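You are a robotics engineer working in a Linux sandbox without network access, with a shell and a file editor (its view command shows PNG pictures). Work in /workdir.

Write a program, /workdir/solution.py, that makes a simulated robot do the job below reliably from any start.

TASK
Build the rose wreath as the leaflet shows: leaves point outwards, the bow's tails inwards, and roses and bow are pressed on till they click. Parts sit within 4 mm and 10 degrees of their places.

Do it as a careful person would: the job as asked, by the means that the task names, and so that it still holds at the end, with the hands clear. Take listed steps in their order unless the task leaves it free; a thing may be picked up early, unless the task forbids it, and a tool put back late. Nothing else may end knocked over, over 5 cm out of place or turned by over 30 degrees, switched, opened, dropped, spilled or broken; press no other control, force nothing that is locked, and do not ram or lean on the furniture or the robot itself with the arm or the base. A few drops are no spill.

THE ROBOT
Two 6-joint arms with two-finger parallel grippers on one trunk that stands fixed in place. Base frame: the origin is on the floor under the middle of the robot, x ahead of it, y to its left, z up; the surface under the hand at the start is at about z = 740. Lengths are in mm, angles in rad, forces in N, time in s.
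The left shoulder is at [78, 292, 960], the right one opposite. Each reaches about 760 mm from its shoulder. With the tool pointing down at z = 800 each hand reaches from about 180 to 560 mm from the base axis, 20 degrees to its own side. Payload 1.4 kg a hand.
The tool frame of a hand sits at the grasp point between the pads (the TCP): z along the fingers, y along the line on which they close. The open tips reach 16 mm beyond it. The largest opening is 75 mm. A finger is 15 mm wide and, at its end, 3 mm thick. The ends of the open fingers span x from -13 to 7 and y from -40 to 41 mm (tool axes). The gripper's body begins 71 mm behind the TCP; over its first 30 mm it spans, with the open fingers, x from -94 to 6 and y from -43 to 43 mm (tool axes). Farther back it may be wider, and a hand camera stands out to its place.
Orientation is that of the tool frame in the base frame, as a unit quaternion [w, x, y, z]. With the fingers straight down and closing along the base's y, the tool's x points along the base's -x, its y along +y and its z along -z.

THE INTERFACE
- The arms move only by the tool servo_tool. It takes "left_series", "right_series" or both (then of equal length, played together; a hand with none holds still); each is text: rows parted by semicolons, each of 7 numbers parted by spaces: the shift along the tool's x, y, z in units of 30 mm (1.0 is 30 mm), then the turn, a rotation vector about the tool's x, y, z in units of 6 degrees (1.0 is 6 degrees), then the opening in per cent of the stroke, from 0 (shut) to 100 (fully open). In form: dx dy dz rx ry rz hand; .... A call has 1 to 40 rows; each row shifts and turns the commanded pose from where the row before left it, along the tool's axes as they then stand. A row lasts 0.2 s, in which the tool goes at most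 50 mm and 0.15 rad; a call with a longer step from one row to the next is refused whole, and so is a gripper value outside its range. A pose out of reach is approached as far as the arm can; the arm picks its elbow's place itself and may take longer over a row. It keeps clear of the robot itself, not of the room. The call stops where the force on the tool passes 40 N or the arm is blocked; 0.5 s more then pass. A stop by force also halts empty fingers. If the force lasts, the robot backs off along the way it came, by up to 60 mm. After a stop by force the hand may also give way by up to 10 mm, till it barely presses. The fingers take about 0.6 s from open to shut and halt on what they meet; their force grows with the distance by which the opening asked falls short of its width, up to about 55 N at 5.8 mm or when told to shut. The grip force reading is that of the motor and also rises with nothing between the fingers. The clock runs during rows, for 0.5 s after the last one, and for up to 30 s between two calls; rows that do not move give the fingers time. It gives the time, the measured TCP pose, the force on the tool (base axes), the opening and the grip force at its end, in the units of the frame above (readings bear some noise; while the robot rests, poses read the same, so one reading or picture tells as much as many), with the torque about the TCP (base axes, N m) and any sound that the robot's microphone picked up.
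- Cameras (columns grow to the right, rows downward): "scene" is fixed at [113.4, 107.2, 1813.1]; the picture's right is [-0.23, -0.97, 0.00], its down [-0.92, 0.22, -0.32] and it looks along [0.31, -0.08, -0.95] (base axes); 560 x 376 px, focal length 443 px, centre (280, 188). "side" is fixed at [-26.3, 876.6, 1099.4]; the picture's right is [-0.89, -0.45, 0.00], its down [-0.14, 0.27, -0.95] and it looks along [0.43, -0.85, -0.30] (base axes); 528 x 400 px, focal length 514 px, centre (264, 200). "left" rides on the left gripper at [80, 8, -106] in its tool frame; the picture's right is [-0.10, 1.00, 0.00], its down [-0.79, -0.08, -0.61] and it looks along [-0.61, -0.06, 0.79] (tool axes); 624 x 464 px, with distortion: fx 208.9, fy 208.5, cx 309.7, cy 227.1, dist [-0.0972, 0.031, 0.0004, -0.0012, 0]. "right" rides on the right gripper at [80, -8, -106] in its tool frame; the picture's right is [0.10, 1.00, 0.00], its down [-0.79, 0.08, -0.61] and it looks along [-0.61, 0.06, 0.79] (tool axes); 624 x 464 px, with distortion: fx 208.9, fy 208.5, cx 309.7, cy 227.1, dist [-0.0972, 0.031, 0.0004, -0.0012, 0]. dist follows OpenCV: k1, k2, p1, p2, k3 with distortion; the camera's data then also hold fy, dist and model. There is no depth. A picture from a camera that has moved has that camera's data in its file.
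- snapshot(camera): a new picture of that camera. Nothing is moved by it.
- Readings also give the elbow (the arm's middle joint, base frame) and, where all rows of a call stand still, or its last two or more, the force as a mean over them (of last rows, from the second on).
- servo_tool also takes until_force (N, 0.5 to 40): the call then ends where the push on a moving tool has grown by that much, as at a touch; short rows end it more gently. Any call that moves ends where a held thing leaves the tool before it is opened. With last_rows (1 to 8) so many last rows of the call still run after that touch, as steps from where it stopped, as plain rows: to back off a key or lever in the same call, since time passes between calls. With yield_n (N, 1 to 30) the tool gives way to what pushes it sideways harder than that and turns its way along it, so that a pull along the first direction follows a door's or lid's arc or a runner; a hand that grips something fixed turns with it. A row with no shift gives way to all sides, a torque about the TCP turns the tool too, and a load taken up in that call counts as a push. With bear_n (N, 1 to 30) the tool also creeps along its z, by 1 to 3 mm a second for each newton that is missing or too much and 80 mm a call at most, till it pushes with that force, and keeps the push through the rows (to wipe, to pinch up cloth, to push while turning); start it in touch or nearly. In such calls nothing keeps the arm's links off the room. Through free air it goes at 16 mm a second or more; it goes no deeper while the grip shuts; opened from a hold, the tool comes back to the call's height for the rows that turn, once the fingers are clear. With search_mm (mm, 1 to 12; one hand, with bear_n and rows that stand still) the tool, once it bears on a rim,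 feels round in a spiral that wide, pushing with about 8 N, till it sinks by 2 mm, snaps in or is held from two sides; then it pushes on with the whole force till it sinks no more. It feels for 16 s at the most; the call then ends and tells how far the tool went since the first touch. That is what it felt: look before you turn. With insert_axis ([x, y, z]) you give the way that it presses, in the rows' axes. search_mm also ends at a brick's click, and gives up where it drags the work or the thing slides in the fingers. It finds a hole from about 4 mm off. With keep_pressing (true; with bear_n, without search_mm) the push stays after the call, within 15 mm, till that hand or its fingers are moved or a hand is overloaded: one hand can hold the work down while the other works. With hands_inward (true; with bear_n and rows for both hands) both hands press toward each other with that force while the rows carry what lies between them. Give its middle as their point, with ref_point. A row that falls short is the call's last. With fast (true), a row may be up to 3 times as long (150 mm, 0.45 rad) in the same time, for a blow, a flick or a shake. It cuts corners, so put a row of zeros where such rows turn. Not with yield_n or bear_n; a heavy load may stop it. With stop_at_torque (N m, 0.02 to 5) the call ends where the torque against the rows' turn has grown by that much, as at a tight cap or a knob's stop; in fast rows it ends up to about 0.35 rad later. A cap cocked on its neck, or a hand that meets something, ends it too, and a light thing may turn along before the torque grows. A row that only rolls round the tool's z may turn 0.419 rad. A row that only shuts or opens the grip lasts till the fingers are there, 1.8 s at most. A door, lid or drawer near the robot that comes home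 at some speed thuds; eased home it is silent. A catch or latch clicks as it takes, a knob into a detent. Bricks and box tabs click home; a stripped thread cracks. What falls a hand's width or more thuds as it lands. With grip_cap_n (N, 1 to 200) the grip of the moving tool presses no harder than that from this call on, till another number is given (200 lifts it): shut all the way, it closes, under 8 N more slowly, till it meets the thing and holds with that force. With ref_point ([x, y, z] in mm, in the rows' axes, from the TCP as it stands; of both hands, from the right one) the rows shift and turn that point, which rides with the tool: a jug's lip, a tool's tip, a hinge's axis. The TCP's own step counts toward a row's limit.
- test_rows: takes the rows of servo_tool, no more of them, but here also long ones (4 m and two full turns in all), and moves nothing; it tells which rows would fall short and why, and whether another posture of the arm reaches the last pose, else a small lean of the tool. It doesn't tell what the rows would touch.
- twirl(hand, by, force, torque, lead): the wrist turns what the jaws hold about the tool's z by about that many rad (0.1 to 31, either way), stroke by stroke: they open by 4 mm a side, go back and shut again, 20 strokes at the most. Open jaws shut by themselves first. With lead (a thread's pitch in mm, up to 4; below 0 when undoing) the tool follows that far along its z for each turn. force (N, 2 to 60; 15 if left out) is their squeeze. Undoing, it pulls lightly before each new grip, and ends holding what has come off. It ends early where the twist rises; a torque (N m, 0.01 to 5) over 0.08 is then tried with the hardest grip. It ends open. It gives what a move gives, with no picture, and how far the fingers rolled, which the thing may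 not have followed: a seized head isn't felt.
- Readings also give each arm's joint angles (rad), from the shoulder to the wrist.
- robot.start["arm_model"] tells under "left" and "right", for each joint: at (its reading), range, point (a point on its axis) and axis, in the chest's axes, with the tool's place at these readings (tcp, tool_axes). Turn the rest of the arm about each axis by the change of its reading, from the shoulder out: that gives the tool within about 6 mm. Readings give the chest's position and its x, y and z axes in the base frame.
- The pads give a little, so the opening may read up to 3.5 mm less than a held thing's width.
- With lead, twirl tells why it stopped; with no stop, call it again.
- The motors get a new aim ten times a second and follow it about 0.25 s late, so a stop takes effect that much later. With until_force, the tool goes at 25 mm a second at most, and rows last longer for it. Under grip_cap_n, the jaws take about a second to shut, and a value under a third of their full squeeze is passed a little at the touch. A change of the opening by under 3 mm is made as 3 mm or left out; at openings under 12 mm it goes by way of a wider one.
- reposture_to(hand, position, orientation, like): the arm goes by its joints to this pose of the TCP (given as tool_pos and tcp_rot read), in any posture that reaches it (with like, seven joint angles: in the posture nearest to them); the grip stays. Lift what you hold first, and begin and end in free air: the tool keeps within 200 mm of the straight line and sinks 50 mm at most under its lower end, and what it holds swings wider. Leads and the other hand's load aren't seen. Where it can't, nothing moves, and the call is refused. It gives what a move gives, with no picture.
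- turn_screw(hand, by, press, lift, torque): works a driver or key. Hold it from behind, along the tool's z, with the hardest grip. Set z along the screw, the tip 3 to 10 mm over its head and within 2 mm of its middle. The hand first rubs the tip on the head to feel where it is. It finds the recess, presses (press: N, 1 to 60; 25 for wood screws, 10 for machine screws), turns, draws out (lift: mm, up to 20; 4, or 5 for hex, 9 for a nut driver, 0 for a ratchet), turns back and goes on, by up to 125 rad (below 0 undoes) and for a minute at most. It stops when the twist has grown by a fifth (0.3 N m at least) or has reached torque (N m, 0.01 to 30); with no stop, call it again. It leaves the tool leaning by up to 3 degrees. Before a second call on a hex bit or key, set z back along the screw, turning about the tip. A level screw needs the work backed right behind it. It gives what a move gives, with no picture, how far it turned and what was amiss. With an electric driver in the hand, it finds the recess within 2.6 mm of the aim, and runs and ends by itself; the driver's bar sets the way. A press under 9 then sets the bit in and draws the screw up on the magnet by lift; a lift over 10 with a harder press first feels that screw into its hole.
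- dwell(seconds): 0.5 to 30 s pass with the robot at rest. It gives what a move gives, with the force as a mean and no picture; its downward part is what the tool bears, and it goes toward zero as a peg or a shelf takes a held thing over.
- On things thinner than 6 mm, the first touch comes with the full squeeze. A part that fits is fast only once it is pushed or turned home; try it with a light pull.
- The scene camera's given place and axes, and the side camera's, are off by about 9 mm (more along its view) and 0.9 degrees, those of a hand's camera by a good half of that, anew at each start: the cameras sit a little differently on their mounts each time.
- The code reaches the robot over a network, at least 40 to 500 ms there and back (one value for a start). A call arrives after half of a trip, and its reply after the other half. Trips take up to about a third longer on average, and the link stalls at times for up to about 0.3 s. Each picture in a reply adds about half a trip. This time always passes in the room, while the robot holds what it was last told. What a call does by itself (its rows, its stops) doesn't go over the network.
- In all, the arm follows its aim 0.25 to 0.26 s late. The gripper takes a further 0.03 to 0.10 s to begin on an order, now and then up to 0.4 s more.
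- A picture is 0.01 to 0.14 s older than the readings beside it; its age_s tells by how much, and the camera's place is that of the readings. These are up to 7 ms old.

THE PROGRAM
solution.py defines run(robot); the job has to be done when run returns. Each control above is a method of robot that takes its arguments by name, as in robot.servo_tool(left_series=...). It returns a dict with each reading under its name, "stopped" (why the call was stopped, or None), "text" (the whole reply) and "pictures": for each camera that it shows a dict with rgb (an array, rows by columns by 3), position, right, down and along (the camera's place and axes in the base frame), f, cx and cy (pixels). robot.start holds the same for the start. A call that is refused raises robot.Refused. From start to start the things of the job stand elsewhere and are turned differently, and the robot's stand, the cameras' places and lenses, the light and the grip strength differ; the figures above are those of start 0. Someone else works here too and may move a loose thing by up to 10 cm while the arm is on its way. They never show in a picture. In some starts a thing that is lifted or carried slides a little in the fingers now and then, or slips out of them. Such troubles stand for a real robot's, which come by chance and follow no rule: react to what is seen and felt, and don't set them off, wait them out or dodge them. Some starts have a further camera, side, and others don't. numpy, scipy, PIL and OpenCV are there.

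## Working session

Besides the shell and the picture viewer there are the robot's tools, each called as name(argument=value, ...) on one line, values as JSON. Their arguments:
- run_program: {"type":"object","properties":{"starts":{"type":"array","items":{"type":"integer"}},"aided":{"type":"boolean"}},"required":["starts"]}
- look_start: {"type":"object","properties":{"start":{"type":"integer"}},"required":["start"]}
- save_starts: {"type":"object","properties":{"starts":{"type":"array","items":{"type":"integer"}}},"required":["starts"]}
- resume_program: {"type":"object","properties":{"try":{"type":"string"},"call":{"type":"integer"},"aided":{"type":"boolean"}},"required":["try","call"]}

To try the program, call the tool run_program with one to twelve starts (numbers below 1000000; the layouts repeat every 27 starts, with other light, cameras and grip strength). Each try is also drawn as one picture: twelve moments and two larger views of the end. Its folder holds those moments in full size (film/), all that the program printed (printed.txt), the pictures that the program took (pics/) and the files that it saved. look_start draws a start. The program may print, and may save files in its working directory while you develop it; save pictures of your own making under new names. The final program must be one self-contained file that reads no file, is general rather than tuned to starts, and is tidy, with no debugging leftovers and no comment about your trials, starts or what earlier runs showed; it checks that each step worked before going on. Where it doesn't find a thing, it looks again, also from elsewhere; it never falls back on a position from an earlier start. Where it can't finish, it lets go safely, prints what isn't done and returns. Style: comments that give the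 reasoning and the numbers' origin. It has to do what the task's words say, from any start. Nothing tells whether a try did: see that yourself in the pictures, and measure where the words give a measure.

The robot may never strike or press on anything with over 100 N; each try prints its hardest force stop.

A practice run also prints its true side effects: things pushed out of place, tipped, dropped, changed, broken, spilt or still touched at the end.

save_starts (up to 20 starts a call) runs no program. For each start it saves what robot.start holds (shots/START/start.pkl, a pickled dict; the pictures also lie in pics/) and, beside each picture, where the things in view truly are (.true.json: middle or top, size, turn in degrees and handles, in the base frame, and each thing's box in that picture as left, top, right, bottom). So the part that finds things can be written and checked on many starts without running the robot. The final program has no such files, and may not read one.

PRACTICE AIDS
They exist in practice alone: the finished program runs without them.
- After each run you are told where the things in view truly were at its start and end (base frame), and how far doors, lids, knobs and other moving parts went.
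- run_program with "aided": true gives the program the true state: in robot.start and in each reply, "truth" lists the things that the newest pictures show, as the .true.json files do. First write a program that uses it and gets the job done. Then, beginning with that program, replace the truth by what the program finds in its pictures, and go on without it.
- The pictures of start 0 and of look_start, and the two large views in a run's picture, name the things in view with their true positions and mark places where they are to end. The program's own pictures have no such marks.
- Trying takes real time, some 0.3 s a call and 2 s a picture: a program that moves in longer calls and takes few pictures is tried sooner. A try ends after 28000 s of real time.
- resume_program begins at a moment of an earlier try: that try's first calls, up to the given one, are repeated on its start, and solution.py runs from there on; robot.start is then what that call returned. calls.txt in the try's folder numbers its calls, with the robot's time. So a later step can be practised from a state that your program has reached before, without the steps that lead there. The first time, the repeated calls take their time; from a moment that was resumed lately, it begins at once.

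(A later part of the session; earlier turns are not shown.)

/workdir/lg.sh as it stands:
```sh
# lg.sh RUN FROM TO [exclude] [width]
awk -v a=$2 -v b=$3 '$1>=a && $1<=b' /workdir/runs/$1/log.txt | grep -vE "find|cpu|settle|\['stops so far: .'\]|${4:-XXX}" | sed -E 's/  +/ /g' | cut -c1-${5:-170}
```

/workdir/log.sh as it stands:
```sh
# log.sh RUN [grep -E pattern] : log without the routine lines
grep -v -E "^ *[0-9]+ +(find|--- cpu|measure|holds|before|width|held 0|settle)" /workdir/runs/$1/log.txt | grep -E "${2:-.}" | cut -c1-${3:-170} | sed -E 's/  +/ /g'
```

```bash
cd /workdir && ./lg.sh 060_start96 570 600 '' 200; ./lg.sh 060_start96 832 858 '' 200; ./lg.sh 060_start96 884 910 '' 200;  ./lg.sh 060_start96 1002 1033 '' 200; cat src/b_arm.py
```

```text
 570 measure [1.1 0.9 1.5 2.5 0.7 0.1] [ 42. 156.] [142. 199.] ring 0.90 [ 0.5 0.4 -0.2] [ 0.4 0.4 -0.1] [ 0.6 0.3 -0.2] [ 0.4 0.2 -0.1]
 570 holds leaf 3 [-0.6 0.4 1.7] [-0.8 2.5 -0. ]
 570 FETCH leaf [ 226.3 -157.5 741.3] tilt 34
 575 push 3.9 instead of 9.9 left [ 195.5 -172.6 743.7] [ 20.7 -14. 0. ] [-0.3 -0.3 -0.9]
 583 before [-0.6 -0.2 0.8] [178.] [222.] 0.81
 589 stroke [ 3.5 4.3 -8.3 0.5 -4. -4.8] [-0.4 0.4 3.9]
 591 stroke [ 3.2 8.4 -13.3 -3.4 -3.6 0.6] [-2. 1.8 1.4]
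 593 stroke [ -0.8 18.1 -29.6 -8. -4.1 0.7] [-5.9 3.3 1.5]
 596 FETCH leaf [ 226.3 -158.6 742. ] tilt 33
 832 measure [-0.5 1.5 0.9 -2.9 -1.4 0.1] [ 68. 160.] [103. 191.] ring 0.90 [0.2 1.1 0.1] [0.1 1.1 0.1] [0.1 1. 0.1] [0.1 1. 0.1]
 832 holds leaf 1 [0.3 0.5 0.7] [-1.5 2.9 0. ]
 832 FETCH leaf [ 238.4 -132.3 740.4] tilt 33
 837 push 5.9 instead of inf right [ 238.3 -170.5 742.6] [ 7.9 34.1 0. ] [ 0.1 0.1 -1. ]
 845 before [0.7 0.2 0.1] [69.] [88.] 0.49
 847 stroke [ 0.1 -9.2 7.2 1.5 -1.3 3.2] [-1.2 -0.5 -0.3]
 849 stroke [ 1.3 -4.3 2.9 -8.3 -4.3 2.6] [-1.9 -4.2 1.2]
 851 FETCH leaf [ 239.8 -132.4 741.6] tilt 32
 858 SETBACK no grasp for the leaf
 858 FETCH white [ 309.8 -125.7 771.1] tilt 0
 884 FETCH leaf [ 239.8 -129.4 742.1] tilt 34
 889 push 5.8 instead of inf right [ 220.8 -158.4 744.2] [-6.3 24.2 0. ] [-0.3 0.3 -0.9]
 896 before [0.3 0.1 0.1] [111.] [143.] 0.74
 898 stroke [-4.8 -2.5 0.7 8. -0.8 -3. ] [1.2 0.2 3.4]
 900 stroke [ 1.1 -0.8 1.8 1.3 -4.7 -3.2] [ 1.5 -2.8 1.2]
 902 stroke [ 0.9 -3. 8.6 -10.6 -11. -2.8] [ 0.9 -1.7 1.1]
 905 FETCH leaf [ 238.7 -124.7 742. ] tilt 32
 910 SETBACK no grasp for the leaf
 910 FETCH white [ 301.4 -225.1 768.3] tilt 2
1002 FETCH leaf [234.3 -97.7 741. ] tilt 33
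1007 push 5.1 instead of inf left [ 202. -103.2 744.4] [ 14.1 -20.7 0. ] [-0.3 -0.3 -0.9]
1016 before [-0.6 -0.8 0.7] [117.] [176.] 0.59
1020 stroke [ 6.1 0.4 -3.9 -1.4 -1.6 2.7] [-0.1 0.2 2.5]
1022 stroke [ 6.7 1.6 -4.9 -2.9 -1.3 3.1] [-0.5 0.3 1. ]
1024 stroke [ 5.9 -2.1 4.6 -19. -2.9 2. ] [-1.7 0.9 1.2]
1027 FETCH leaf [ 234.7 -100.4 742.3] tilt 33
1033 SETBACK no grasp for the leaf
1033 FETCH leaf [ 238.4 -102.4 741.6] tilt 33
# ---------------------------------------------------------------- the arms

class Trouble(Exception):
    """A step did not work; it is begun again from a fresh look."""


class Arm:
    """One arm: where its tool truly is, and how to bring it to a place in spite of the friction in its joints."""

    BIAS = np.array([0.0, 2.0, 3.0, 0.0, 0.0, 0.0]) / 1000  # the middle of each joint's friction band, reading minus command
    STIFFNESS = np.array([80.0, 80, 80, 20, 10, 10])  # N m per rad, from the torques read while pressing
    STILL = np.array([0.7, 0.7, 1.0, 1.5, 2.0, 4.0]) / 1000  # smaller joint moves (0.3 mm at the tool) are left out
    # The errors of the readings, as usual value and spread: six numbers each for the joints' zeros, their backlash
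    # and their sag per metre of lever, and for the seats of the shoulder and of the camera.
    USUAL = np.r_[np.zeros(6), -0.003, -0.002, -0.0005, -0.0005, -0.0013, -0.0008, np.zeros(18)]
    SPREAD = np.r_[[0.04] * 6, [0.0007] * 6, 1e-6, 0.02, 0.05, 0.05, 0.02, 1e-6,
                   4, 3, 4, 0.006, 0.018, 0.006, 5, 5, 6, 0.007, 0.007, 0.007]

    def __init__(self, robot, side):
        self.robot, self.side, self.sign = robot, side, 1 if side == "left" else -1
        self.kin = Kinematics(robot.start["arm_model"][side], np.array(robot.start["chest position"]))
        self.shoulder = pose(None, [*self.kin.foot, self.kin.shoulder[1]])
        self.errors = self.USUAL.copy()
        self.slack = np.zeros(6)  # the side of its backlash on which each joint lies, -1 to 1
        self.opening = 100.0
        self.load = self.grasp = None  # the part in the fingers, and the grasp's number
        self.hold = self.anchor = None  # its pose in the tool frame: as last seen, and as it was last known from all sides
        self.dropped = self.clicked = False
        self.parking = pose(rot_z(0.9 * self.sign) @ TOOL_DOWN, [200, 520 * self.sign, 930])  # out of the scene camera's way
        self.q = None
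        self.take(robot.start)
        self.command = self.read
        self.mount = inv(self.read) @ camera_pose(robot.start["pictures"][side])

    # ---- where it is

    def take(self, reply):
        self.reply = reply
        w, x, y, z = reply[self.side + "_tcp_rot"]
        self.note(pose(Rotation.from_quat([x, y, z, w]).as_matrix(), reply[self.side + "_tool_pos"]))
        self.width = reply[self.side + "_width"]
        self.force = np.array(reply.get(self.side + "_mean force", reply[self.side + "_ft_force"]))
        self.clicked |= bool(re.search("snap|click", str(reply.get("heard"))))

    def note(self, read):
        q = self.kin.inverse(read)
        if self.q is not None:
            self.slack = np.clip(self.slack + (q - self.q) / 0.004, -1, 1)
        self.read, self.q = read, q

    def seat(self):
        return self.shoulder @ small(self.errors[18:24]) @ inv(self.shoulder)

    def bends(self, q, slack):
        """What each of the joints' 18 errors is multiplied by."""
        return np.array([np.ones(6), slack, self.kin.jacobian(q)[2] / 1000])

    def bend(self, q, slack):
        return (self.bends(q, slack) * self.errors[:18].reshape(3, 6)).sum(0)

    @property
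    def tool(self):
        return self.seat() @ self.kin.forward(self.q + self.bend(self.q, self.slack))

    @property
    def eye(self):
        """The camera in the tool frame."""
        return self.mount @ small(self.errors[24:])

    def camera(self, q, slack):
        """The camera's true pose at these readings, and its move for a unit of each error."""
        bends, seat = self.bends(q, slack), self.seat()
        tool, points, axes = self.kin.chain(q + (bends * self.errors[:18].reshape(3, 6)).sum(0))
        T = seat @ tool @ self.eye
        joints = screws(axes @ seat[:3, :3].T, apply(seat, points), T[:3, 3])
        return T, np.hstack([*(joints * bends[:, None]), freedoms(self.shoulder, T[:3, 3]), freedoms(T, T[:3, 3])])

    def posture(self, T):
        """Readings at which the tool truly has this pose (or these poses), without the backlash."""
        q = self.kin.inverse(inv(self.seat()) @ T)
        return q - self.bend(np.reshape(q, (-1, 6))[-1], np.zeros(6))

    def room(self, T):
        return self.kin.margin(self.posture(T))

    # ---- moving

    def band(self, q):
        """A joint only starts once its command leads by enough to break its friction, so it rests within a band round the command.

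        These are the half widths, from steps to and fro; they grow with the weight that the shoulder and the wrist bear."""
        angles = (q - self.kin.at) * self.kin.signs
        upper, pitch, side = np.abs(np.sin([angles[1], angles[1:4].sum(), angles[4]]))
        return np.array([7, 16 + 14 * upper, 15, 11 + 9.5 * pitch, 11 + 8 * side, 10.5]) / 1000

    def send(self, poses, lag=50.0):
        """Play commanded poses, cut into rows within the limits of 50 mm and 0.15 rad; the tool may stay behind by lag."""
        rows = [self.command]
        for T in poses:
            start = rows[-1]
            distance, angle = gap(start, T)
            count = int(max(distance / 48, angle / 0.145)) + 1
            rows += [between(start, T, (i + 1) / count) for i in range(count)]
        for begin in range(1, len(rows), 40):
            series = []
            for T in rows[begin:begin + 40]:
                step = inv(self.command) @ T
                move = np.r_[step[:3, 3].round(1), rotvec(step[:3, :3]).round(3)]  # the robot keeps no finer steps
                series.append(" ".join(f"{x:.6f}" for x in [*move[:3] / 30, *move[3:] / (6 * DEG), self.opening]))
                self.command = self.command @ small(move)
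            self.take(self.robot.servo_tool(**{self.side + "_series": "; ".join(series)}))
            if self.reply["stopped"]:
                self.stopped(rows[begin - 1:])
            if max(np.multiply(gap(self.read, self.command), [1, 300])) > lag:
                behind = (self.read - self.command)[:3, 3]
                # Either something holds the hand back, and the strain is to be taken off, or the robot has cut the rows short.
                if np.linalg.norm(behind) > 25 and self.force @ unit(behind) > 4 and "out of reach" not in self.reply["text"]:
                    self.send([self.read] * 3, np.inf)
                    raise Trouble("the %s arm is held up" % self.side)
                self.command = self.read
                raise Trouble("the %s arm fell short" % self.side)

    def stopped(self, rows):
        """After a stop the command is the measured pose, or lies on that row's line as far along as the tool got."""
        why, self.command = self.reply["stopped"], self.read
        told = re.search(r"row (\d+)", why)
        if told and "measured" not in why:
            start, end = rows[min(int(told[1]), len(rows) - 1) - 1:][:2]
            way = unit(end[:3, 3] - start[:3, 3])
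            self.command = shifted(start, way * ((self.read - start)[:3, 3] @ way))
        self.dropped |= "left the tool" in why
        raise Trouble(why)

    def follow(self, path, lead=1.0, rest=2, touching=False, trim=0.0):
        """Run through postures, each joint's command leading by its friction band, and by a trim if one is given."""
        if not self.kin.reaches(path[-1]):
            raise Trouble("a place is out of the %s arm's reach" % self.side)
        before, band = self.q, self.band(path[-1])
        held = np.clip(self.kin.inverse(self.command) - self.q + self.BIAS, -0.6 * band, 0.6 * band)
        poses, way, run = [], np.zeros(6), np.zeros(6)
        for q in path:
            moves = np.abs(q - before) > self.STILL
            turned = moves & (np.sign(q - before) != way)
            way = np.where(moves, np.sign(q - before), way)
            run = np.where(turned, 0, run) + np.where(moves, np.abs(q - before), 0)
            before = np.where(moves, q, before)
            poses.append(self.kin.forward(before - self.BIAS + np.where(way == 0, held, lead * way * band + trim)))
        self.send(poses + poses[-1:] * rest)
        # The command is not reported.  A joint that has run rests at the edge of its band, which shows it.
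        aim = self.kin.inverse(self.command)
        miss = self.q - self.BIAS + way * band - aim
        self.command = self.kin.forward(aim + np.where(run > 0.03, np.where(np.abs(miss) > 0.015, 0.7, 0.25) * miss, 0) * (not touching))

    def go(self, T, within=None, step=40.0, touching=False, done=None):
        """Move along a straight line; with a tolerance, stop a little short and then settle."""
        if within is None or not self.near(T, 4):
            path = self.posture(line(self.tool, T, step))
            self.follow(path - self.errors[6:12] * np.sign(path[-1] - self.q), 1.0 if within is None else 0.85, touching=touching)
        if within is not None:
            self.settle(T, within, done or (lambda: self.near(T, within)))

    def near(self, T, within):
        distance, angle = gap(self.tool, T)
        return max(distance, 70 * angle) < within

    def settle(self, T, within, done):
        """Nudge each joint's command till the tool is near enough; a joint that must turn back first crosses its band."""
        goal, moved, band = self.posture(T), np.ones(6, bool), self.band(self.q)
        for _ in range(10):
            if done() or not self.kin.reaches(goal):
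                break
            miss = goal - self.q - self.errors[6:12] * self.slack
            if _ > 5: say("      settle", (miss * 1000).round(), ((self.kin.inverse(self.command) - self.q + self.BIAS) * 1000).round(), self.force)  #DEV
            lead = self.kin.inverse(self.command) - self.q + self.BIAS
            way, before = np.sign(miss), self.q
            pushed = np.maximum(way * lead + np.abs(miss) * 0.8 + np.where(moved, 0, 0.12 * band), 0.6 * band + 0.6 * np.abs(miss))
            wanted = np.abs(miss) > self.STILL * within * 1.2
            lead = np.where(wanted, way * np.minimum(pushed, 1.7 * band + np.abs(miss)), np.clip(lead, -0.6 * band, 0.6 * band))
            aim = self.kin.forward(self.q - self.BIAS + lead)
            self.send([between(self.command, aim, 0.7)] + [aim] * 3)
            moved = ~wanted | (way * (self.q - before) > 0.3 * np.abs(miss))

    def stroke(self, A, B, trim):
        """Move slowly from one pose to another; gives the trim that would have ended it exactly there."""
        path = self.posture(line(A, B, 3))
        self.follow(path, touching=True, trim=trim)
        return trim + path[-1] - self.q

    def swoop(self, point):
        """How a point in the hand moves for a turn of the shoulder that takes it down."""
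        _, joints, axes = self.kin.chain(self.q)
        return np.cross(axes[1], point - joints[1])

    def sink(self, point, depth):
        """Lower a point in the hand by the shoulder alone, till it is so much deeper or is held up.

        The way is slanted, but true to 0.3 mm; if all joints take part, their friction bends it by 1 to 3 mm."""
        rest, band, lever = self.q, self.band(self.q)[1], -self.swoop(point)[2]
        own, sunk, lead = apply(inv(self.tool), point), 0.0, 0.8 * band
        while sunk < depth - 0.7 and lead < 1.7 * band + depth / lever:
            step, before = min(depth - sunk, 4.0), sunk
            lead += step / lever
            aim = self.kin.forward(rest - self.BIAS + lead * np.eye(6)[1])
            self.send([between(self.command, aim, 0.7)] + [aim] * 3)
            sunk = (point - apply(self.tool, own))[2]
            say("      sink %.1f lead %.0f" % (sunk, lead * 1000), self.force)  #DEV
            if before > 1.2 and sunk - before < 0.25 * step:
                break

    def swing(self, T):
        """Move with all joints turning evenly, which never leaves their ranges."""
        goal = self.posture(T)
        count = int(np.abs((goal - self.q) * [1, 1, 1, 0.8, 0.6, 0.6]).max() / 0.07) + 1
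        self.follow(np.linspace(self.q, goal, count + 1)[1:])

    def grip(self, width):
        self.opening = np.clip(width / 0.75, 0, 100)
        self.send([self.command] * 5, np.inf)

    def strain(self, point, force):
        """How far each joint's command has to lie past its place for the hand to push on a point with a force."""
        read, joints, axes = self.kin.chain(self.q)
        return force @ screws(axes, joints, apply(read @ inv(self.tool), point))[:3] / 1000 / self.STIFFNESS

    def press(self, point, forces):
        """Push a point of the held part straight down, harder and harder, till it clicks; strained so, the wrist does not tilt."""
        rest, strain = self.q, self.strain(point, -UP)
        with contextlib.suppress(Trouble):  # so far from its command, the arm may be stopped as blocked
            for force in forces:
                if not self.clicked:
                    self.send([self.kin.forward(rest + force * strain)] * 5, np.inf)
                    say('      press', force, self.force.round(1), ((self.q - rest) * 1000).round(), self.reply.get("heard"))  #DEV
        self.send([self.kin.forward(rest)] * 4)
```

```bash
cd /workdir && cat src/g_grasps.py
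```

```text
# ---------------------------------------------------------------- grasps

APPROACH = 38.0  # the straight run along the fingers before a grasp and after a release
AWKWARD = 1.5  # the cost from which a grasp holds a part poorly


def grips(kind):
    """Pairs of faces that the fingers can close on: middle, direction, width, cost, and whether the part can be fitted so."""
    across = [rot_z(angle)[:, 0] for angle in np.arange(0, 180, 15) * DEG]
    if kind in ROSES:
        return [([0, 0, 20], [1, 0, 0], 44, 0, True), ([0, 0, 4], [1, 0, 0], 26, 0.8, False)]
    if kind == "leaf":
        return [([24, 0, 17.3], [0, 1, 0], 37.2, 0, True), ([0, 0, 0], [0, 1, 0], 6.9, 1.5, False), ([0, 0, -4], [1, 0, 0], 3, 2, False)] + \
               [([25, 12 * side, 18], unit(np.array([-0.25, -0.2 * side, 1])), 3, 2, False) for side in (-1, 1)]
    if kind == "bow":
        return [([0, 0, 20], [1, 0, 0], 19, 0.2, True), ([0, 0, 18], [0, 1, 0], 62.6, 0, True)] + \
               [([0, 0, 4], way, 26, 1.5, False) for way in across[::2]]
    return [([*polar(RING_MID, angle), 9.5], rot_z(angle * DEG)[:, 0], 34.6, abs(angle) / 30, True) for angle in (0, -15, 15, -29, 29)] + \
           [([*polar(RING_MID, angle), 18.5], way, 5.7, 2.5, False) for angle in PEGS[kind] for way in across]


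class Grasps:
    """All the ways to hold one kind of part, as tool poses in the part's frame."""

    DEPTHS = {5: 0.0, 8: 0.05, 11: 0.25, 13: 0.6}  # the tool's z at the contact, and the cost of so little overlap
    # For a part that is hard to reach, a grasp may be askew, or to one side so that one finger passes it closely.
    # The part then lines up as the fingers close.  The numbers are a turn in degrees and a shift along the tool's y.
    SKEWS = [(0 * UP, 0)] + [(rot_y(way) @ [angle, 0, 0], 0) for angle in (12, 24) for way in np.arange(0, 360, 60) * DEG] + \
            [(np.array([angle, 0, 0]), aside) for angle in (-24, -12, 0, 12, 24) for aside in (-4, 4)]

    def __init__(self, kind):
        self.points = thin(SHAPES[kind].surface, 2.5 if kind != "leaf" else 1.5).astype(np.float32)
        # A rose is the same at every turn about its axis.
        self.turns = np.array([pose(rot_z(angle * DEG)) for angle in range(0, 360, 15 if kind in ROSES else 360)])
        rounds = np.array([rot_y(angle) @ rot_z(flip) for angle in np.arange(0, 360, 7.5) * DEG for flip in (0, np.pi)])
        columns = []
        for grip, (middle, way, width, cost, fits) in enumerate(grips(kind)):
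            frame = Rotation.align_vectors([way], [[0, 1, 0]])[0].as_matrix()
            for depth, shallow in self.DEPTHS.items():
                straight = stack(frame @ rounds, middle) @ pose(None, [0, 0, -depth])
                for skew, aside in self.SKEWS[:1 if cost > 2 else 13 if kind in ROSES else None]:
                    angle = np.linalg.norm(skew)
                    turns = frame @ rounds @ rot(skew * DEG) if aside else frame @ rot(skew * DEG) @ rounds
                    tools = stack(turns, middle) @ pose(None, [0, aside, -depth])
                    numbers = width, cost + shallow + angle / 6 + 0.3 * abs(aside), fits and angle < 15, grip, aside
                    columns.append((tools.astype(np.float32), straight.astype(np.float32), *(np.full(len(rounds), x) for x in numbers)))
        self.tools, self.held, self.widths, self.costs, self.fits, self.grip, self.aside = (np.concatenate(column) for column in zip(*columns))
        # From above, a rose's petals hide its socket from the hand's camera, and so its tilt.
        self.blind = (kind in ROSES) * 0.7 * ramp(unit(spread_out(self.held, np.array([[80, 0, -106]]))[:, 0])[:, 2], 0.75, 0.95)
        self.needs, self.skewed = np.full(len(self.tools), -1.0), (self.tools != self.held).any((1, 2))

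    def spans(self, tools, beside):
        """How far the part reaches towards either finger; endless if it meets the body."""
        local = (self.points - tools[:, None, :3, 3]) @ tools[:, :3, :3]
        x, y, z = np.moveaxis(local, -1, 0)
        between_fingers = (z < 16 + beside) & (x < 7 + beside) & (x > finger_back(z) - beside)
        return np.where(z.min(1) < -55, np.inf, [np.where(between_fingers, side * y, -75).max(1) for side in (-1, 1)])

    def opening(self, chosen):
        """The opening that each grasp needs; endless where the fingers would close on something else, or slip over an edge."""
        unknown = np.unique(chosen[self.needs[chosen] < 0])
        for some in batches(unknown, 200):
            wide = 2 * self.spans(self.tools[some], 3.0).max(0)
            sound = (2 * self.spans(self.held[some], 0.5).max(0) < self.widths[some] + 4) & (wide < 67)
            sound &= ~self.skewed[some] | (self.spans(self.tools[some], -2.0).sum(0) > 0.88 * self.widths[some] - 2.5)
            self.needs[some] = np.where(sound, np.minimum(wide + 14 - 2 * np.abs(self.aside[some]), 75), np.inf)
        return self.needs[chosen]


grasps_of = functools.lru_cache(Grasps)


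def leaning(arm, point, angles):
    """Turns of a tool at a point, from how far it points outwards and sideways and how it is rolled."""
    out, side, roll = angles.T
    azimuth = np.arctan2(*(point[:2] - arm.kin.foot)[::-1])
    return (Rotation.from_euler("ZYX", np.c_[azimuth + 0 * out, -out, side]) * Rotation.from_rotvec(np.outer(roll, UP))).as_matrix() @ TOOL_DOWN


def effort(arm, T, width, least):
    """What it costs an arm to work at each tool pose; endless if a joint has less room than the least."""
    costs = np.full(len(T), np.inf)
    above = np.flatnonzero((T[:, 2, 2] < -0.5) & (T[:, 2, 3] + 16 * T[:, 2, 2] - np.abs(T[:, 2, 1]) * (width / 2 + 3) > TABLE - 3))
    for likely in batches(above, 20000) if len(above) else ():
        room = np.minimum(arm.room(T[likely]), arm.room(T[likely] @ pose(None, [0, 0, -APPROACH])))
        # The joints' jitter grows as the arm nears a stop or stretches out.
        costs[likely] = np.where(room > least, 5 * np.maximum(0.2 - room, 0) + 15 * np.maximum(0.06 - room, 0) + 2 * (1 + T[likely, 2, 2]), np.inf)
    return costs


def hindrance(T, opening, width, heights, give):
    """What the things around add to that, when the hand comes in along its fingers and shuts them; give is taken off the margins."""
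    back = [T @ pose(None, [0, 0, -APPROACH * share]) for share in (0.3, 0.65, 1)]
    good = np.isfinite(opening)
    for poses, widths in ((T, opening), (T, width), *((poses, opening) for poses in back)):
        good[good] = heights.free(poses[good], widths[good], -give, -1.5 * give)
    roomy = good.copy()
    roomy[good] = heights.free(T[good], opening[good], 4, 1.5) & heights.free(back[0][good], opening[good], 4, 3)
    return np.where(good, 0.8 * ~roomy, np.inf)


def takes(arm, grasps, P, chosen, tools, heights, least=-0.04, extra=None, give=0.0):
    """For each pose of a part and each chosen grasp: the least cost over the part's turns, and the tool pose that has it.

    Where an extra cost for each pair is given, only the cheapest pair of all is sure to be worked out."""
    T = P[:, None, None].astype(np.float32) @ (grasps.turns @ tools[:, None]).astype(np.float32)
    shape, T = T.shape[:3], T.reshape(-1, 4, 4)
    numbers = np.broadcast_to(chosen[:, None], shape).ravel()
    bounds = effort(arm, T, grasps.widths[numbers], least) + (0 if extra is None else np.repeat(extra.ravel(), shape[2]))
    order, costs = np.argsort(bounds)[:np.isfinite(bounds).sum()], np.full(len(T), np.inf)
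    for begin in range(0, len(order), 500):
        some = order[begin:begin + 500]
        if extra is not None and costs.min() <= bounds[some[0]]:
            break
        # A part never lies in the fingers quite as planned, which is what the margins were for.
        costs[some] = bounds[some] + hindrance(T[some], grasps.opening(numbers[some]), grasps.widths[numbers[some]], heights, give + 2 * bool(arm.load))
    best = costs.reshape(shape).argmin(2) + shape[2] * np.arange(shape[0] * shape[1]).reshape(shape[:2])
    return costs[best], T[best].astype(float)


def varied(tools, costs, count):
    """The cheapest of each bunch of grasps that point alike."""
    order, cell = np.argsort(costs)[:np.isfinite(costs).sum()], 0.15
    while len(order) > count:
        features = np.c_[tools[order, :3, 2] / cell, tools[order, :3, 0] / 1.2, tools[order, :3, 3] / (150 * cell)]
        order, cell = order[np.sort(np.unique(features.round(), axis=0, return_index=True)[1])], cell * 1.3
        if cell > 1:
            break
    return order[:count]


class Planner:
    """Works out the next move for one loose part: to a seat, or to a spot from which it can be brought there."""

    DETOUR = 3.0  # the cost of putting a part down and taking it up again

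    def __init__(self, arms, part, seats, direct, heights, reserved, spots):
        """seats holds, for each way to fit the part, the poses that it goes through; direct tells whether it is due.

        reserved is heights with the wreath's place filled, and spots are places to put it down, each with a cost."""
        self.arms, self.part, self.seats, self.direct = arms, part, seats, direct
        self.heights, self.reserved, self.spots, self.grasps = heights, reserved, spots, grasps_of(part.kind)
        self.easiest = np.inf  # the least cost of a grasp that the plan found room for

    def seating(self, arm, chosen, tools):
        """For each seat and grasp, the cost of fitting the part so, and the tool's pose."""
        give = 1.5 * (self.part.setbacks >= 1)  # a seat between other parts may leave little room
        costs, T = takes(arm, self.grasps, np.concatenate(self.seats), chosen, tools, self.heights, 0.03 if arm.load else 0.12, give=give)
        costs += 4 * np.maximum(0.3 - arm.room(T), 0)  # this is the finest work
        costs, T = (each.reshape(self.seats.shape[:2] + each.shape[1:]) for each in (costs, T))
        return np.where(self.grasps.fits[chosen], costs.mean(1) + self.grasps.blind[chosen], np.inf), T[:, -1]

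    def plain(self, R, margin=0.52):
        """The grasps that a bare top allows, when the part lies on it with this turn, and that cost little more than the best."""
        grasps, bare = self.grasps, Heights()
        T = resting(self.part.shape, R[None], np.array([[500.0, 0]]), bare) @ grasps.tools
        chosen = np.flatnonzero((grasps.costs < 1.3) & (T[:, 2, 2] < -0.6))
        chosen = chosen[np.isfinite(hindrance(T[chosen], grasps.opening(chosen), grasps.widths[chosen], bare, 0))]
        return chosen[grasps.costs[chosen] < grasps.costs[chosen].min(initial=1.3) + margin]

    def onward(self, P, spots, plain):
        """What it will cost to go on from each pose, perhaps by way of others among them; spots are the costs of lying there."""
        grasps, taking, ends = self.grasps, [np.full((len(P), 1), np.inf)], [[np.inf]]
        for arm in self.arms if len(plain) else ():
            rest = self.seating(arm, plain, grasps.held[plain])[0].min(0)
            some = varied(grasps.tools[plain], np.minimum(rest, 9) + grasps.costs[plain], 36)
            taking.append(takes(arm, grasps, P, plain[some], grasps.tools[plain[some]], self.heights, 0.05)[0] + grasps.costs[plain[some]])
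            ends.append(rest[some])
        taking, ends = np.hstack(taking), np.concatenate(ends)
        for _ in range(3):
            costs = (taking + ends).min(1)
            ends = np.minimum(ends, self.DETOUR + (taking + (costs + spots)[:, None]).min(0, initial=np.inf))
        # Where no plain grasp leads on, nearer and more upright is better; a leaf is righted best if it points away.
        distance = np.linalg.norm(P[:, :2, 3] - self.seats[:, -1, :2, 3].mean(0), axis=1)
        return np.where(np.isfinite(costs), costs, 3 * self.DETOUR + distance / 100 + (1 - P[:, 2, 2]) * (4 - 3 * P[:, 0, 0])) + spots

    def releases(self):
        """Poses in which the part may be let go, and what each costs; it may lean, as long as it falls the right way."""
        kind, poses, costs = self.part.kind, [], []
        # A part that lies the wrong way up may have to be turned in two goes.
        tilts = RESTS[kind][:1] + [tilt for tilt in RESTS[kind] if self.part.T[2, 2] < 0.7 and 45 < np.hypot(*tilt) < 90]
        for tilt in tilts:
            rest, yaws = rot(np.r_[tilt, 0] * DEG), np.arange(0, 360, 30 if any(tilt) or kind not in ROSES else 360) * DEG
            R = np.tile([rot_z(yaw) for yaw in yaws], (len(self.spots), 1, 1))
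            spots = np.repeat(self.spots, len(yaws), 0)
            P = resting(self.part.shape, R @ rest, spots[:, :2], self.heights)
            under = self.reserved.under(spread_out(P, self.part.shape.sparse), 8)
            flat = (np.ptp(under, axis=1) < 1) & (under[:, 0] < BOARD_TOP + 1)
            R, spots, onward = R[flat], spots[flat], self.onward(P[flat], spots[flat, 2], self.plain(rest))
            leans = np.vstack([0 * UP, circle(18, 0, 4)])
            if kind == "leaf" and len(tilts) > 1 and tilt == tilts[0]:  # it easily falls on its side, but over its tips only from 68 degrees on
                leans = np.vstack([0 * UP, circle(18, 0, 8), [0, -34, 0], [0, 34, 0], [0, 50, 0]])
            for lean in leans * DEG:
                poses.append(resting(self.part.shape, R @ rot(lean) @ rest, spots[:, :2], self.heights))
                costs.append(self.DETOUR + onward + 4 * np.linalg.norm(lean))
        return pose(None, 1.5 * UP) @ np.concatenate(poses), np.concatenate(costs)

    def deliver(self, arm, chosen, tools, spent):
        """The cheapest end for any of some grasps: the cost, the grasp's place in the list, the tool's pose and the seat's number."""
        best = (np.inf, None, None, None)
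        if self.direct:
            costs, T = self.seating(arm, chosen, tools)
            seat, i = np.unravel_index((costs + spent).argmin(), costs.shape)
            best = (costs[seat, i] + spent[i], i, T[seat, i], seat)
        if best[0] > spent.min() + self.DETOUR + 0.5 and len(self.releases[1]):
            some = varied(tools, spent, 36)
            costs, T = takes(arm, self.grasps, self.releases[0], chosen[some], tools[some], self.heights, -0.03 if arm.load else 0.03, self.releases[1][:, None] + spent[some])
            spot, i = np.unravel_index(costs.argmin(), costs.shape)
            best = min(best, (costs[spot, i], some[i], T[spot, i], None), key=lambda each: each[0])
        return best

    def plan(self):
        """The cost of the whole move, the arm, the grasp and the tool's pose at the part; awkward grasps are only tried in need."""
        grasps, best = self.grasps, (np.inf, None, None, None)
        fixed = slotted(self.part.shape, self.part.T)
        for low, high in ((0, 0.7), (0.7, 2.4), (2.4, 9)):
            if best[0] < low + self.DETOUR + 1:
                break
            chosen, options = np.flatnonzero((grasps.costs >= low) & (grasps.costs < high) & ~(grasps.skewed & fixed)), []
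            for arm in self.arms:
                (costs,), (T,) = takes(arm, grasps, self.part.T[None], chosen, grasps.tools[chosen], self.heights)
                spent = costs + grasps.costs[chosen] + 1.5 * np.array([(arm.side, grasps.grip[i]) in self.part.failed for i in chosen])
                good = varied(grasps.tools[chosen], spent, 250)
                options += [(spent[good].min(), arm, chosen[good], spent[good], T[good])] if len(good) else []
                self.easiest = grasps.costs[chosen[good]].min(initial=self.easiest)
            for least, arm, numbers, spent, T in sorted(options, key=lambda option: option[0]):
                if least < best[0]:
                    cost, i, _, _ = self.deliver(arm, numbers, grasps.held[numbers], spent)
                    best = (cost, arm, numbers[i], T[i]) if cost < best[0] else best
        return best

    # ---- pushing

    def outlooks(self, moves):
        """What it will cost to take the part up after each of some moves along the table."""
        part, grasps, heights = self.part, self.grasps, self.heights
        rest = rot_z(heading_of(part.T)) @ rot(np.r_[RESTS[part.kind][0], 0] * DEG)
        ends = spread_out(moves, part.middle[None])[:, 0]
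        P = resting(part.shape, moves[:, :3, :3] @ rest, ends[:, :2], heights)
        # Where no plain grasp will do, it is the better the less the arm has to stretch.
        costs = 3 + np.maximum(np.min([np.linalg.norm(ends[:, :2] - arm.kin.foot, axis=1) for arm in self.arms], 0) - 450, 0) / 20
        uneven = np.ptp(heights.under(spread_out(P, part.shape.sparse)), axis=1) > 1
        plain = self.plain(rest, 1.3)
        plain = plain[varied(grasps.tools[plain], grasps.costs[plain], 120)]
        for arm in self.arms:
            costs = np.minimum(costs, (takes(arm, grasps, P, plain, grasps.tools[plain], heights, 0.02)[0] + grasps.costs[plain]).min(1) + 1.5 * uneven)
        # It must not run into anything higher than what it rests on, nor come nearer to the table's edge than it is or than 50 mm.
        points = apply(part.T, part.shape.sparse)
        level = np.maximum(heights.under(points), np.quantile(heights.under(points), 0.8))
        edge = Heights(0 * heights.top, heights.table).room(np.vstack([part.middle, ends]), 0)
        return np.where(edge[1:] > min(edge[0], 50), costs + 15 * (heights.under(spread_out(moves, points)) > level + 2).mean(1), np.inf)

    def strokes(self):
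        """Ways to push the part with a fingertip: where it starts, its move, and the part's own move in part and in full."""
        part, points = self.part, apply(self.part.T, self.grasps.points)
        spots = part.middle + at_height(grid(*[np.arange(-2.7, 2.7, 0.06) * part.shape.size] * 2), 0)
        spots[:, 2] = self.heights.under(spots, 6) + 1.5
        gaps = np.where(points[:, 2] > spots[:, 2:] + 1.5, cdist(spots[:, :2], points[:, :2]), np.inf)
        ring = np.abs(gaps.min(1) - 10) < 1.2  # the shut tips are 14 by 6 mm
        spots, touched = spots[ring], points[gaps[ring].argmin(1)]
        some = np.unique((spots / (0.25 * part.shape.size)).round(), axis=0, return_index=True)[1]
        for spot, point, skew in ((spots[i], touched[i], skew) for i in some for skew in (-0.55, 0, 0.55)):
            way, turn, moves = rot_z(skew) @ unit((point - spot) * [1, 1, 0]), 0, [np.eye(4)]
            if way @ part.T[:3, 2] > 0 and abs(part.T[2, 1]) > 0.7:  # on its side, it is to topple back, not over
                continue
            # The touched point goes with the finger, and the part swings round it as a dragged thing does, till it slips off.
            for run in range(5, 61, 5):
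                lever = rot_z(turn) @ ((point - part.middle) * [1, 1, 0])
                turn += 5 * np.cross(lever, way)[2] / (lever @ lever + 1.2 * part.shape.size ** 2)
                moves.append(nudge(np.eye(4), np.r_[run * way, turn * UP], point))
                slips = abs(turn - skew) > 0.95
                if run > 10 and (slips or run in (30, 60)):
                    start = point - 10 * way
                    yield np.r_[start[:2], spot[2]], (run + 5) * way, moves[len(moves) * 2 // 3], moves[-1]
                if slips:
                    break

    def push(self):
        """The best push with shut fingers, for a part that is hard to take: its cost, the arm, the tool's first pose and its move."""
        part, best = self.part, (np.inf, None, None, None)
        whole, alone = (heights.including([(part.shape, part.T)]) for heights in (self.heights, Heights()))
        strokes = list(self.strokes())
        if not strokes:
            return best
        starts, moves, *stages = (np.array(column) for column in zip(*strokes))
        outlooks = np.mean([self.outlooks(stage) for stage in stages], 0)
        for arm in self.arms:
            R = leaning(arm, part.middle, grid(np.linspace(-0.2, 1.03, 8), [-0.4, 0, 0.4], np.arange(-1.6, 1.7, 0.4)))
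            # The lowest corner of the fingers' end is to be at the start's height.
            T = stack(R, starts[:, None] - 16 * R[:, :, 2] + np.outer(np.abs(R[:, 2, :2]) @ [7, 3], UP)).reshape(-1, 4, 4)
            ways, costs = np.repeat(moves, len(R), 0), np.repeat(outlooks, len(R)) + effort(arm, T, 0, -0.02)
            for some in batches(np.argsort(costs), 500):
                if costs[some[0]] >= best[0]:
                    break
                totals = costs[some] + hindrance(T[some], np.zeros(len(some)), np.zeros(len(some)), whole, 0)
                tips = spread_out(stack(np.eye(3), 8 * unit(ways[some])) @ T[some], TIPS)
                touch = np.where(tips[..., 2] < alone.under(tips), tips[..., 2], 0).max(1) - apply(part.T, part.shape.sparse)[:, 2].min()
                totals += np.where(touch > 0, touch / part.shape.size * 4, np.inf)  # a push high up tips a part over
                for share in (0.35, 0.7, 1):
                    later = stack(np.eye(3), share * ways[some]) @ T[some]
                    totals[~self.heights.free(later, 0) | (arm.room(later) < -0.02)] = np.inf
                if totals.min() < best[0]:
                    best = totals.min(), arm, T[some[totals.argmin()]], ways[some[totals.argmin()]]
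        return best
```

```bash
cd /workdir && python3 seen.py 060_start96 380 583,589,591,593,896,898,900,902,904,1016,1020,1022,1024 4 2>&1 | tail -3; cat seen.py | head -40
```

```text
import sys,os
from dev import *
def marks(run):
    out=[]
    with open(f'/workdir/runs/{run}/marks.pkl','rb') as f:
        while True:
            try: out.append(pickle.load(f))
            except EOFError: return out
def picture(run,call,cam=None):
    snaps=[int(l.split()[0]) for l in open(f'/workdir/runs/{run}/calls.txt') if 'snapshot' in l]
    files=sorted(glob.glob(f'/workdir/runs/{run}/pics/*.png'),key=lambda f:int(os.path.basename(f).split('_')[0]))
    base=files[snaps.index(call)-len(snaps)][:-4]; assert cam is None or base.endswith(cam),base
    p=json.load(open(base+'.json')); p['rgb']=cv2.imread(base+'.png')[...,::-1].copy(); return p
def overlay(v,items,X,size,W=310):
    im,f=zoom(v.picture,X,size,W,v.T,True); im=gamma(im,.7)
    for sh,T in items:
        c=sh.outline(v,T)[0]
        if len(c):
            for u in f(apply(T,sh.marks[c])): cv2.circle(im,tuple((u*16).astype(int)),9,(255,0,255),-1,cv2.LINE_AA,4)
    return im
if __name__=='__main__':
    # seen.py run size(0=auto) calls(a-b,c,...) [cols] [focus x,y,z]: zoomed overlays of marked pictures
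    run=sys.argv[1]; size=float(sys.argv[2]); cols=int(sys.argv[4]) if len(sys.argv)>4 else 4; ims=[]
    spans=[[int(x) for x in s.split('-')] for s in sys.argv[3].split(',')]
    for l in {(l['call'],l['tag'][:4]):l for l in marks(run)}.values():
        if len(sys.argv)>6 and not l['tag'].startswith(sys.argv[6]): continue
        if not l['items'] or not any(s[0]<=l['call']<=s[-1] for s in spans): continue
        v=View(picture(run,l['call'],l['cam']),l['T']); k,T=l['items'][0]
        im=overlay(v,[(SHAPES[k],T) for k,T in l['items']],apply(T,eval(sys.argv[5]) if len(sys.argv)>5 and sys.argv[5]!='-' else SHAPES[k].middle),size or (190 if k in('plain','looped') else 90),1400//cols); cv2.putText(im,'%d %s %s'%(l['call'],l['cam'][0],l['tag']),(4,16),0,.5,(0,255,255),1); ims.append(im)
    montage(ims[:24],'/workdir/tmp/seen.png',cols)
```

```bash
cd /workdir && python3 seen.py 060_start96 110 583-595,896-904,1016-1026 4 2>&1 | tail -3
```

```text
(no output)
```

View /workdir/tmp/seen.png

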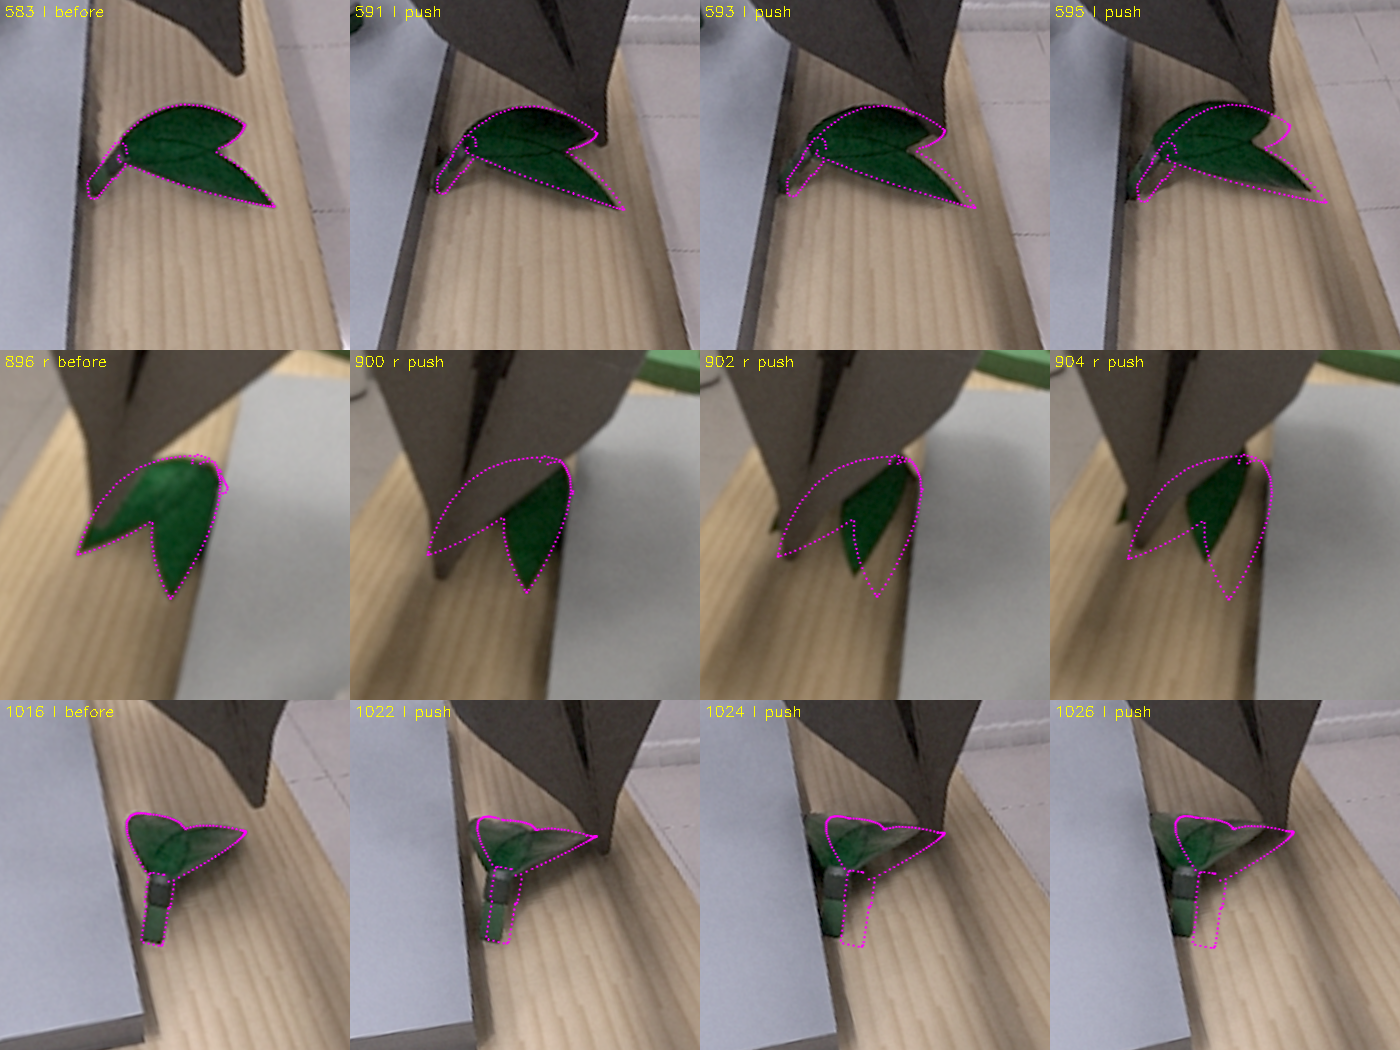

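```bash
cd /workdir && for d in runs/05[4-9]_start{15,42,69} runs/060_start96; do [ -d $d ] && echo $d $(grep -c SETBACK $d/log.txt) $(grep VERDICT $d/log.txt) $(tail -1 $d/log.txt | cut -c1-40); done; ./lg.sh 060_start96 432 458 '' 200; ./lg.sh 060_start96 596 620 '' 200; python3 seen.py 060_start96 110 445-458,603-620,505-525 4
```

```text
runs/057_start42 15 879 VERDICT BAD arc2 5.0/0 z+0, leaf2 153.5/93 z+0, rose1 238.0/0 z+0, rose1 259.6/0 z+0, rose2 244.7/0 z+0 (9) 879 VERDICT BAD arc2 5.0/0 z+0, leaf2 1
runs/058_start69 3 1235 VERDICT GOOD 1.3 mm 1 deg 1235 VERDICT GOOD 1.3 mm 1 deg
runs/060_start96 19 1673 VERDICT GOOD 1.5 mm 1 deg 1673 VERDICT GOOD 1.5 mm 1 deg
 432 FETCH leaf [ 218.1 -153.9 741.4] tilt 34
 437 plan 8.4 left grip 0 cost 2.6 lean 42 room 0.13 at [ 226. -157.4 741.5]
 440 SETBACK no free way for the left arm
 440 FETCH leaf [ 226. -157.4 741.5] tilt 33
 445 plan 8.2 left grip 0 cost 2.6 lean 41 room 0.16 at [ 226.3 -157.5 741.4]
 450 before [ 0. 0. -0.1] [1.] [29.] 0.15
 453 width 35.9 37.2 [-0.3 0.2 -0.9] [-0.3 -0. 0.8]
 455 held 29 [ 1.7 -1.7 0.4 2.3 -1.6 -6.1] [49.] [196.]
 458 SETBACK the leaf was not gripped well
 458 FETCH leaf [ 430.9 -158.3 758.2] tilt 3
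 596 FETCH leaf [ 226.3 -158.6 742. ] tilt 33
 603 plan 10.2 left grip 0 cost 2.6 lean 41 room 0.29 at [ 227.3 -160.3 741.1]
 607 before [ 0. -0. 0.] [0.] [3.] 0.23
 609 !! ["left hand out of reach, approached as far as the arm can: row 4 (row 4: the arm would meet the robot's body; short by 5.0 mm and 0.0 rad)"]
 610 !! ["left hand out of reach, approached as far as the arm can: row 1 (row 1: the arm would meet the robot's body; short by 5.0 mm and 0.0 rad)"]
 611 !! ["left hand out of reach, approached as far as the arm can: row 1 (row 1: the arm would meet the robot's body; short by 3.0 mm and 0.0 rad)"]
 619 width 52.8 37.2 [ 1.7 0.6 -6.4] [-1.7 -0. 6.4]
 620 SETBACK the leaf was not gripped well
 620 FETCH leaf [ 227.3 -160.3 741.1] tilt 34
```

```bash
cd /workdir && ./log.sh 060_start86 'FETCH|SETBACK|plan|push|BRING' 170 | grep -n -B3 -A3 SETBACK | cut -c1-150 | tail -90
```

```text
21- 284 BRING 0.0 seat (2, 0) [388.5 -23.3 760.5] lean 0 room 0.34
22- 350 FETCH leaf [ 688.5 -340.8 741.4] tilt 33
23- 355 plan 9.1 right grip 0 cost 2.3 lean 49 room 0.07 at [ 688.4 -339.2 741.6]
24: 358 SETBACK the leaf may have been moved
25- 358 FETCH leaf [ 688.4 -339.2 741.6] tilt 33
26- 363 plan 9.0 right grip 0 cost 2.3 lean 49 room 0.08 at [ 687.9 -340.3 741.9]
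27- 379 BRING 6.3 seat None [348. 45.5 758.3] lean 49 room 0.54
--
34- 464 push 3.1 instead of inf right [ 593.6 -267.8 744.9] [25.2 43.2 0. ] [ 0.5 0.1 -0.9]
35- 487 FETCH leaf [ 601.6 -212.6 741.6] tilt 34
36- 492 plan 10.1 right grip 0 cost 4.2 lean 20 room 0.21 at [ 591.2 -213. 741.1]
37: 512 SETBACK the leaf was not gripped well
38- 512 FETCH leaf [ 591.9 -213.3 741.3] tilt 33
39- 517 push 2.6 instead of inf right [ 599.6 -239. 745.2] [23.4 18.8 0. ] [ 0.5 0.1 -0.9]
40- 543 FETCH leaf [ 594.3 -207.4 741.5] tilt 33
41- 548 push 3.6 instead of inf right [ 597.9 -236. 745.2] [21.8 50.5 0. ] [ 0.5 0.1 -0.9]
42- 564 FETCH leaf [ 585.6 -212. 741.9] tilt 34
43: 569 SETBACK no grasp for the leaf
44- 569 FETCH leaf [ 567.6 -137.2 747.2] tilt 17
45- 573 plan 1.7 right grip 0 cost 0.6 lean 18 room 0.19 at [ 567. -137.1 749.3]
46- 589 BRING 0.1 seat (2, 1) [407.3 -43.7 784.5] lean 2 room 0.46
--
54- 726 push 3.6 instead of inf right [ 596.3 -235.6 745.9] [27.8 47.5 0. ] [ 0.4 0.5 -0.8]
55- 750 FETCH leaf [ 603.7 -179.7 742. ] tilt 34
56- 755 plan 4.8 right grip 0 cost 2.6 lean 12 room 0.17 at [ 612.8 -177.5 741.8]
57: 768 SETBACK the leaf was not gripped well
58- 768 FETCH leaf [ 612.1 -175.9 740.8] tilt 33
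59- 772 push 2.3 instead of inf right [ 635.7 -183.5 743. ] [34.6 55. 0. ] [ 0.5 0.1 -0.9]
60- 794 FETCH leaf [ 663.7 -114.9 755.2] tilt 167
61: 799 SETBACK no grasp for the leaf
62- 799 FETCH leaf [ 648.7 -125.1 755.7] tilt 168
63- 803 push 2.5 instead of inf right [ 648.3 -154.5 743. ] [24.9 24.6 0. ] [ 0.5 0.1 -0.9]
64- 821 FETCH leaf [ 663.2 -110.3 755.1] tilt 166
65: 826 SETBACK no grasp for the leaf
66- 826 FETCH leaf [ 662.9 -110.3 755.4] tilt 167
67- 830 push 2.8 instead of inf right [ 686.4 -123.9 744.8] [-16.9 52.3 0. ] [ 0.6 0.2 -0.8]
68- 852 FETCH leaf [651.8 -73.6 755.6] tilt 166
69- 857 plan 15.4 left grip 1 cost 4.1 lean 52 room 0.03 at [657.7 -99.1 754.7]
70- 877 BRING inf seat (3, -1) [423.8 89.3 742.7] lean 149 room -3.68
71: 894 SETBACK no place for the leaf
72- 894 FETCH leaf [657. -97.2 759.1] tilt 158
73- 900 plan 13.8 left grip 1 cost 2.1 lean 51 room 0.01 at [ 656.4 -101.5 754.3]
74- 929 BRING 9.2 seat None [445.3 309.2 804.3] lean 60 room 0.30
```

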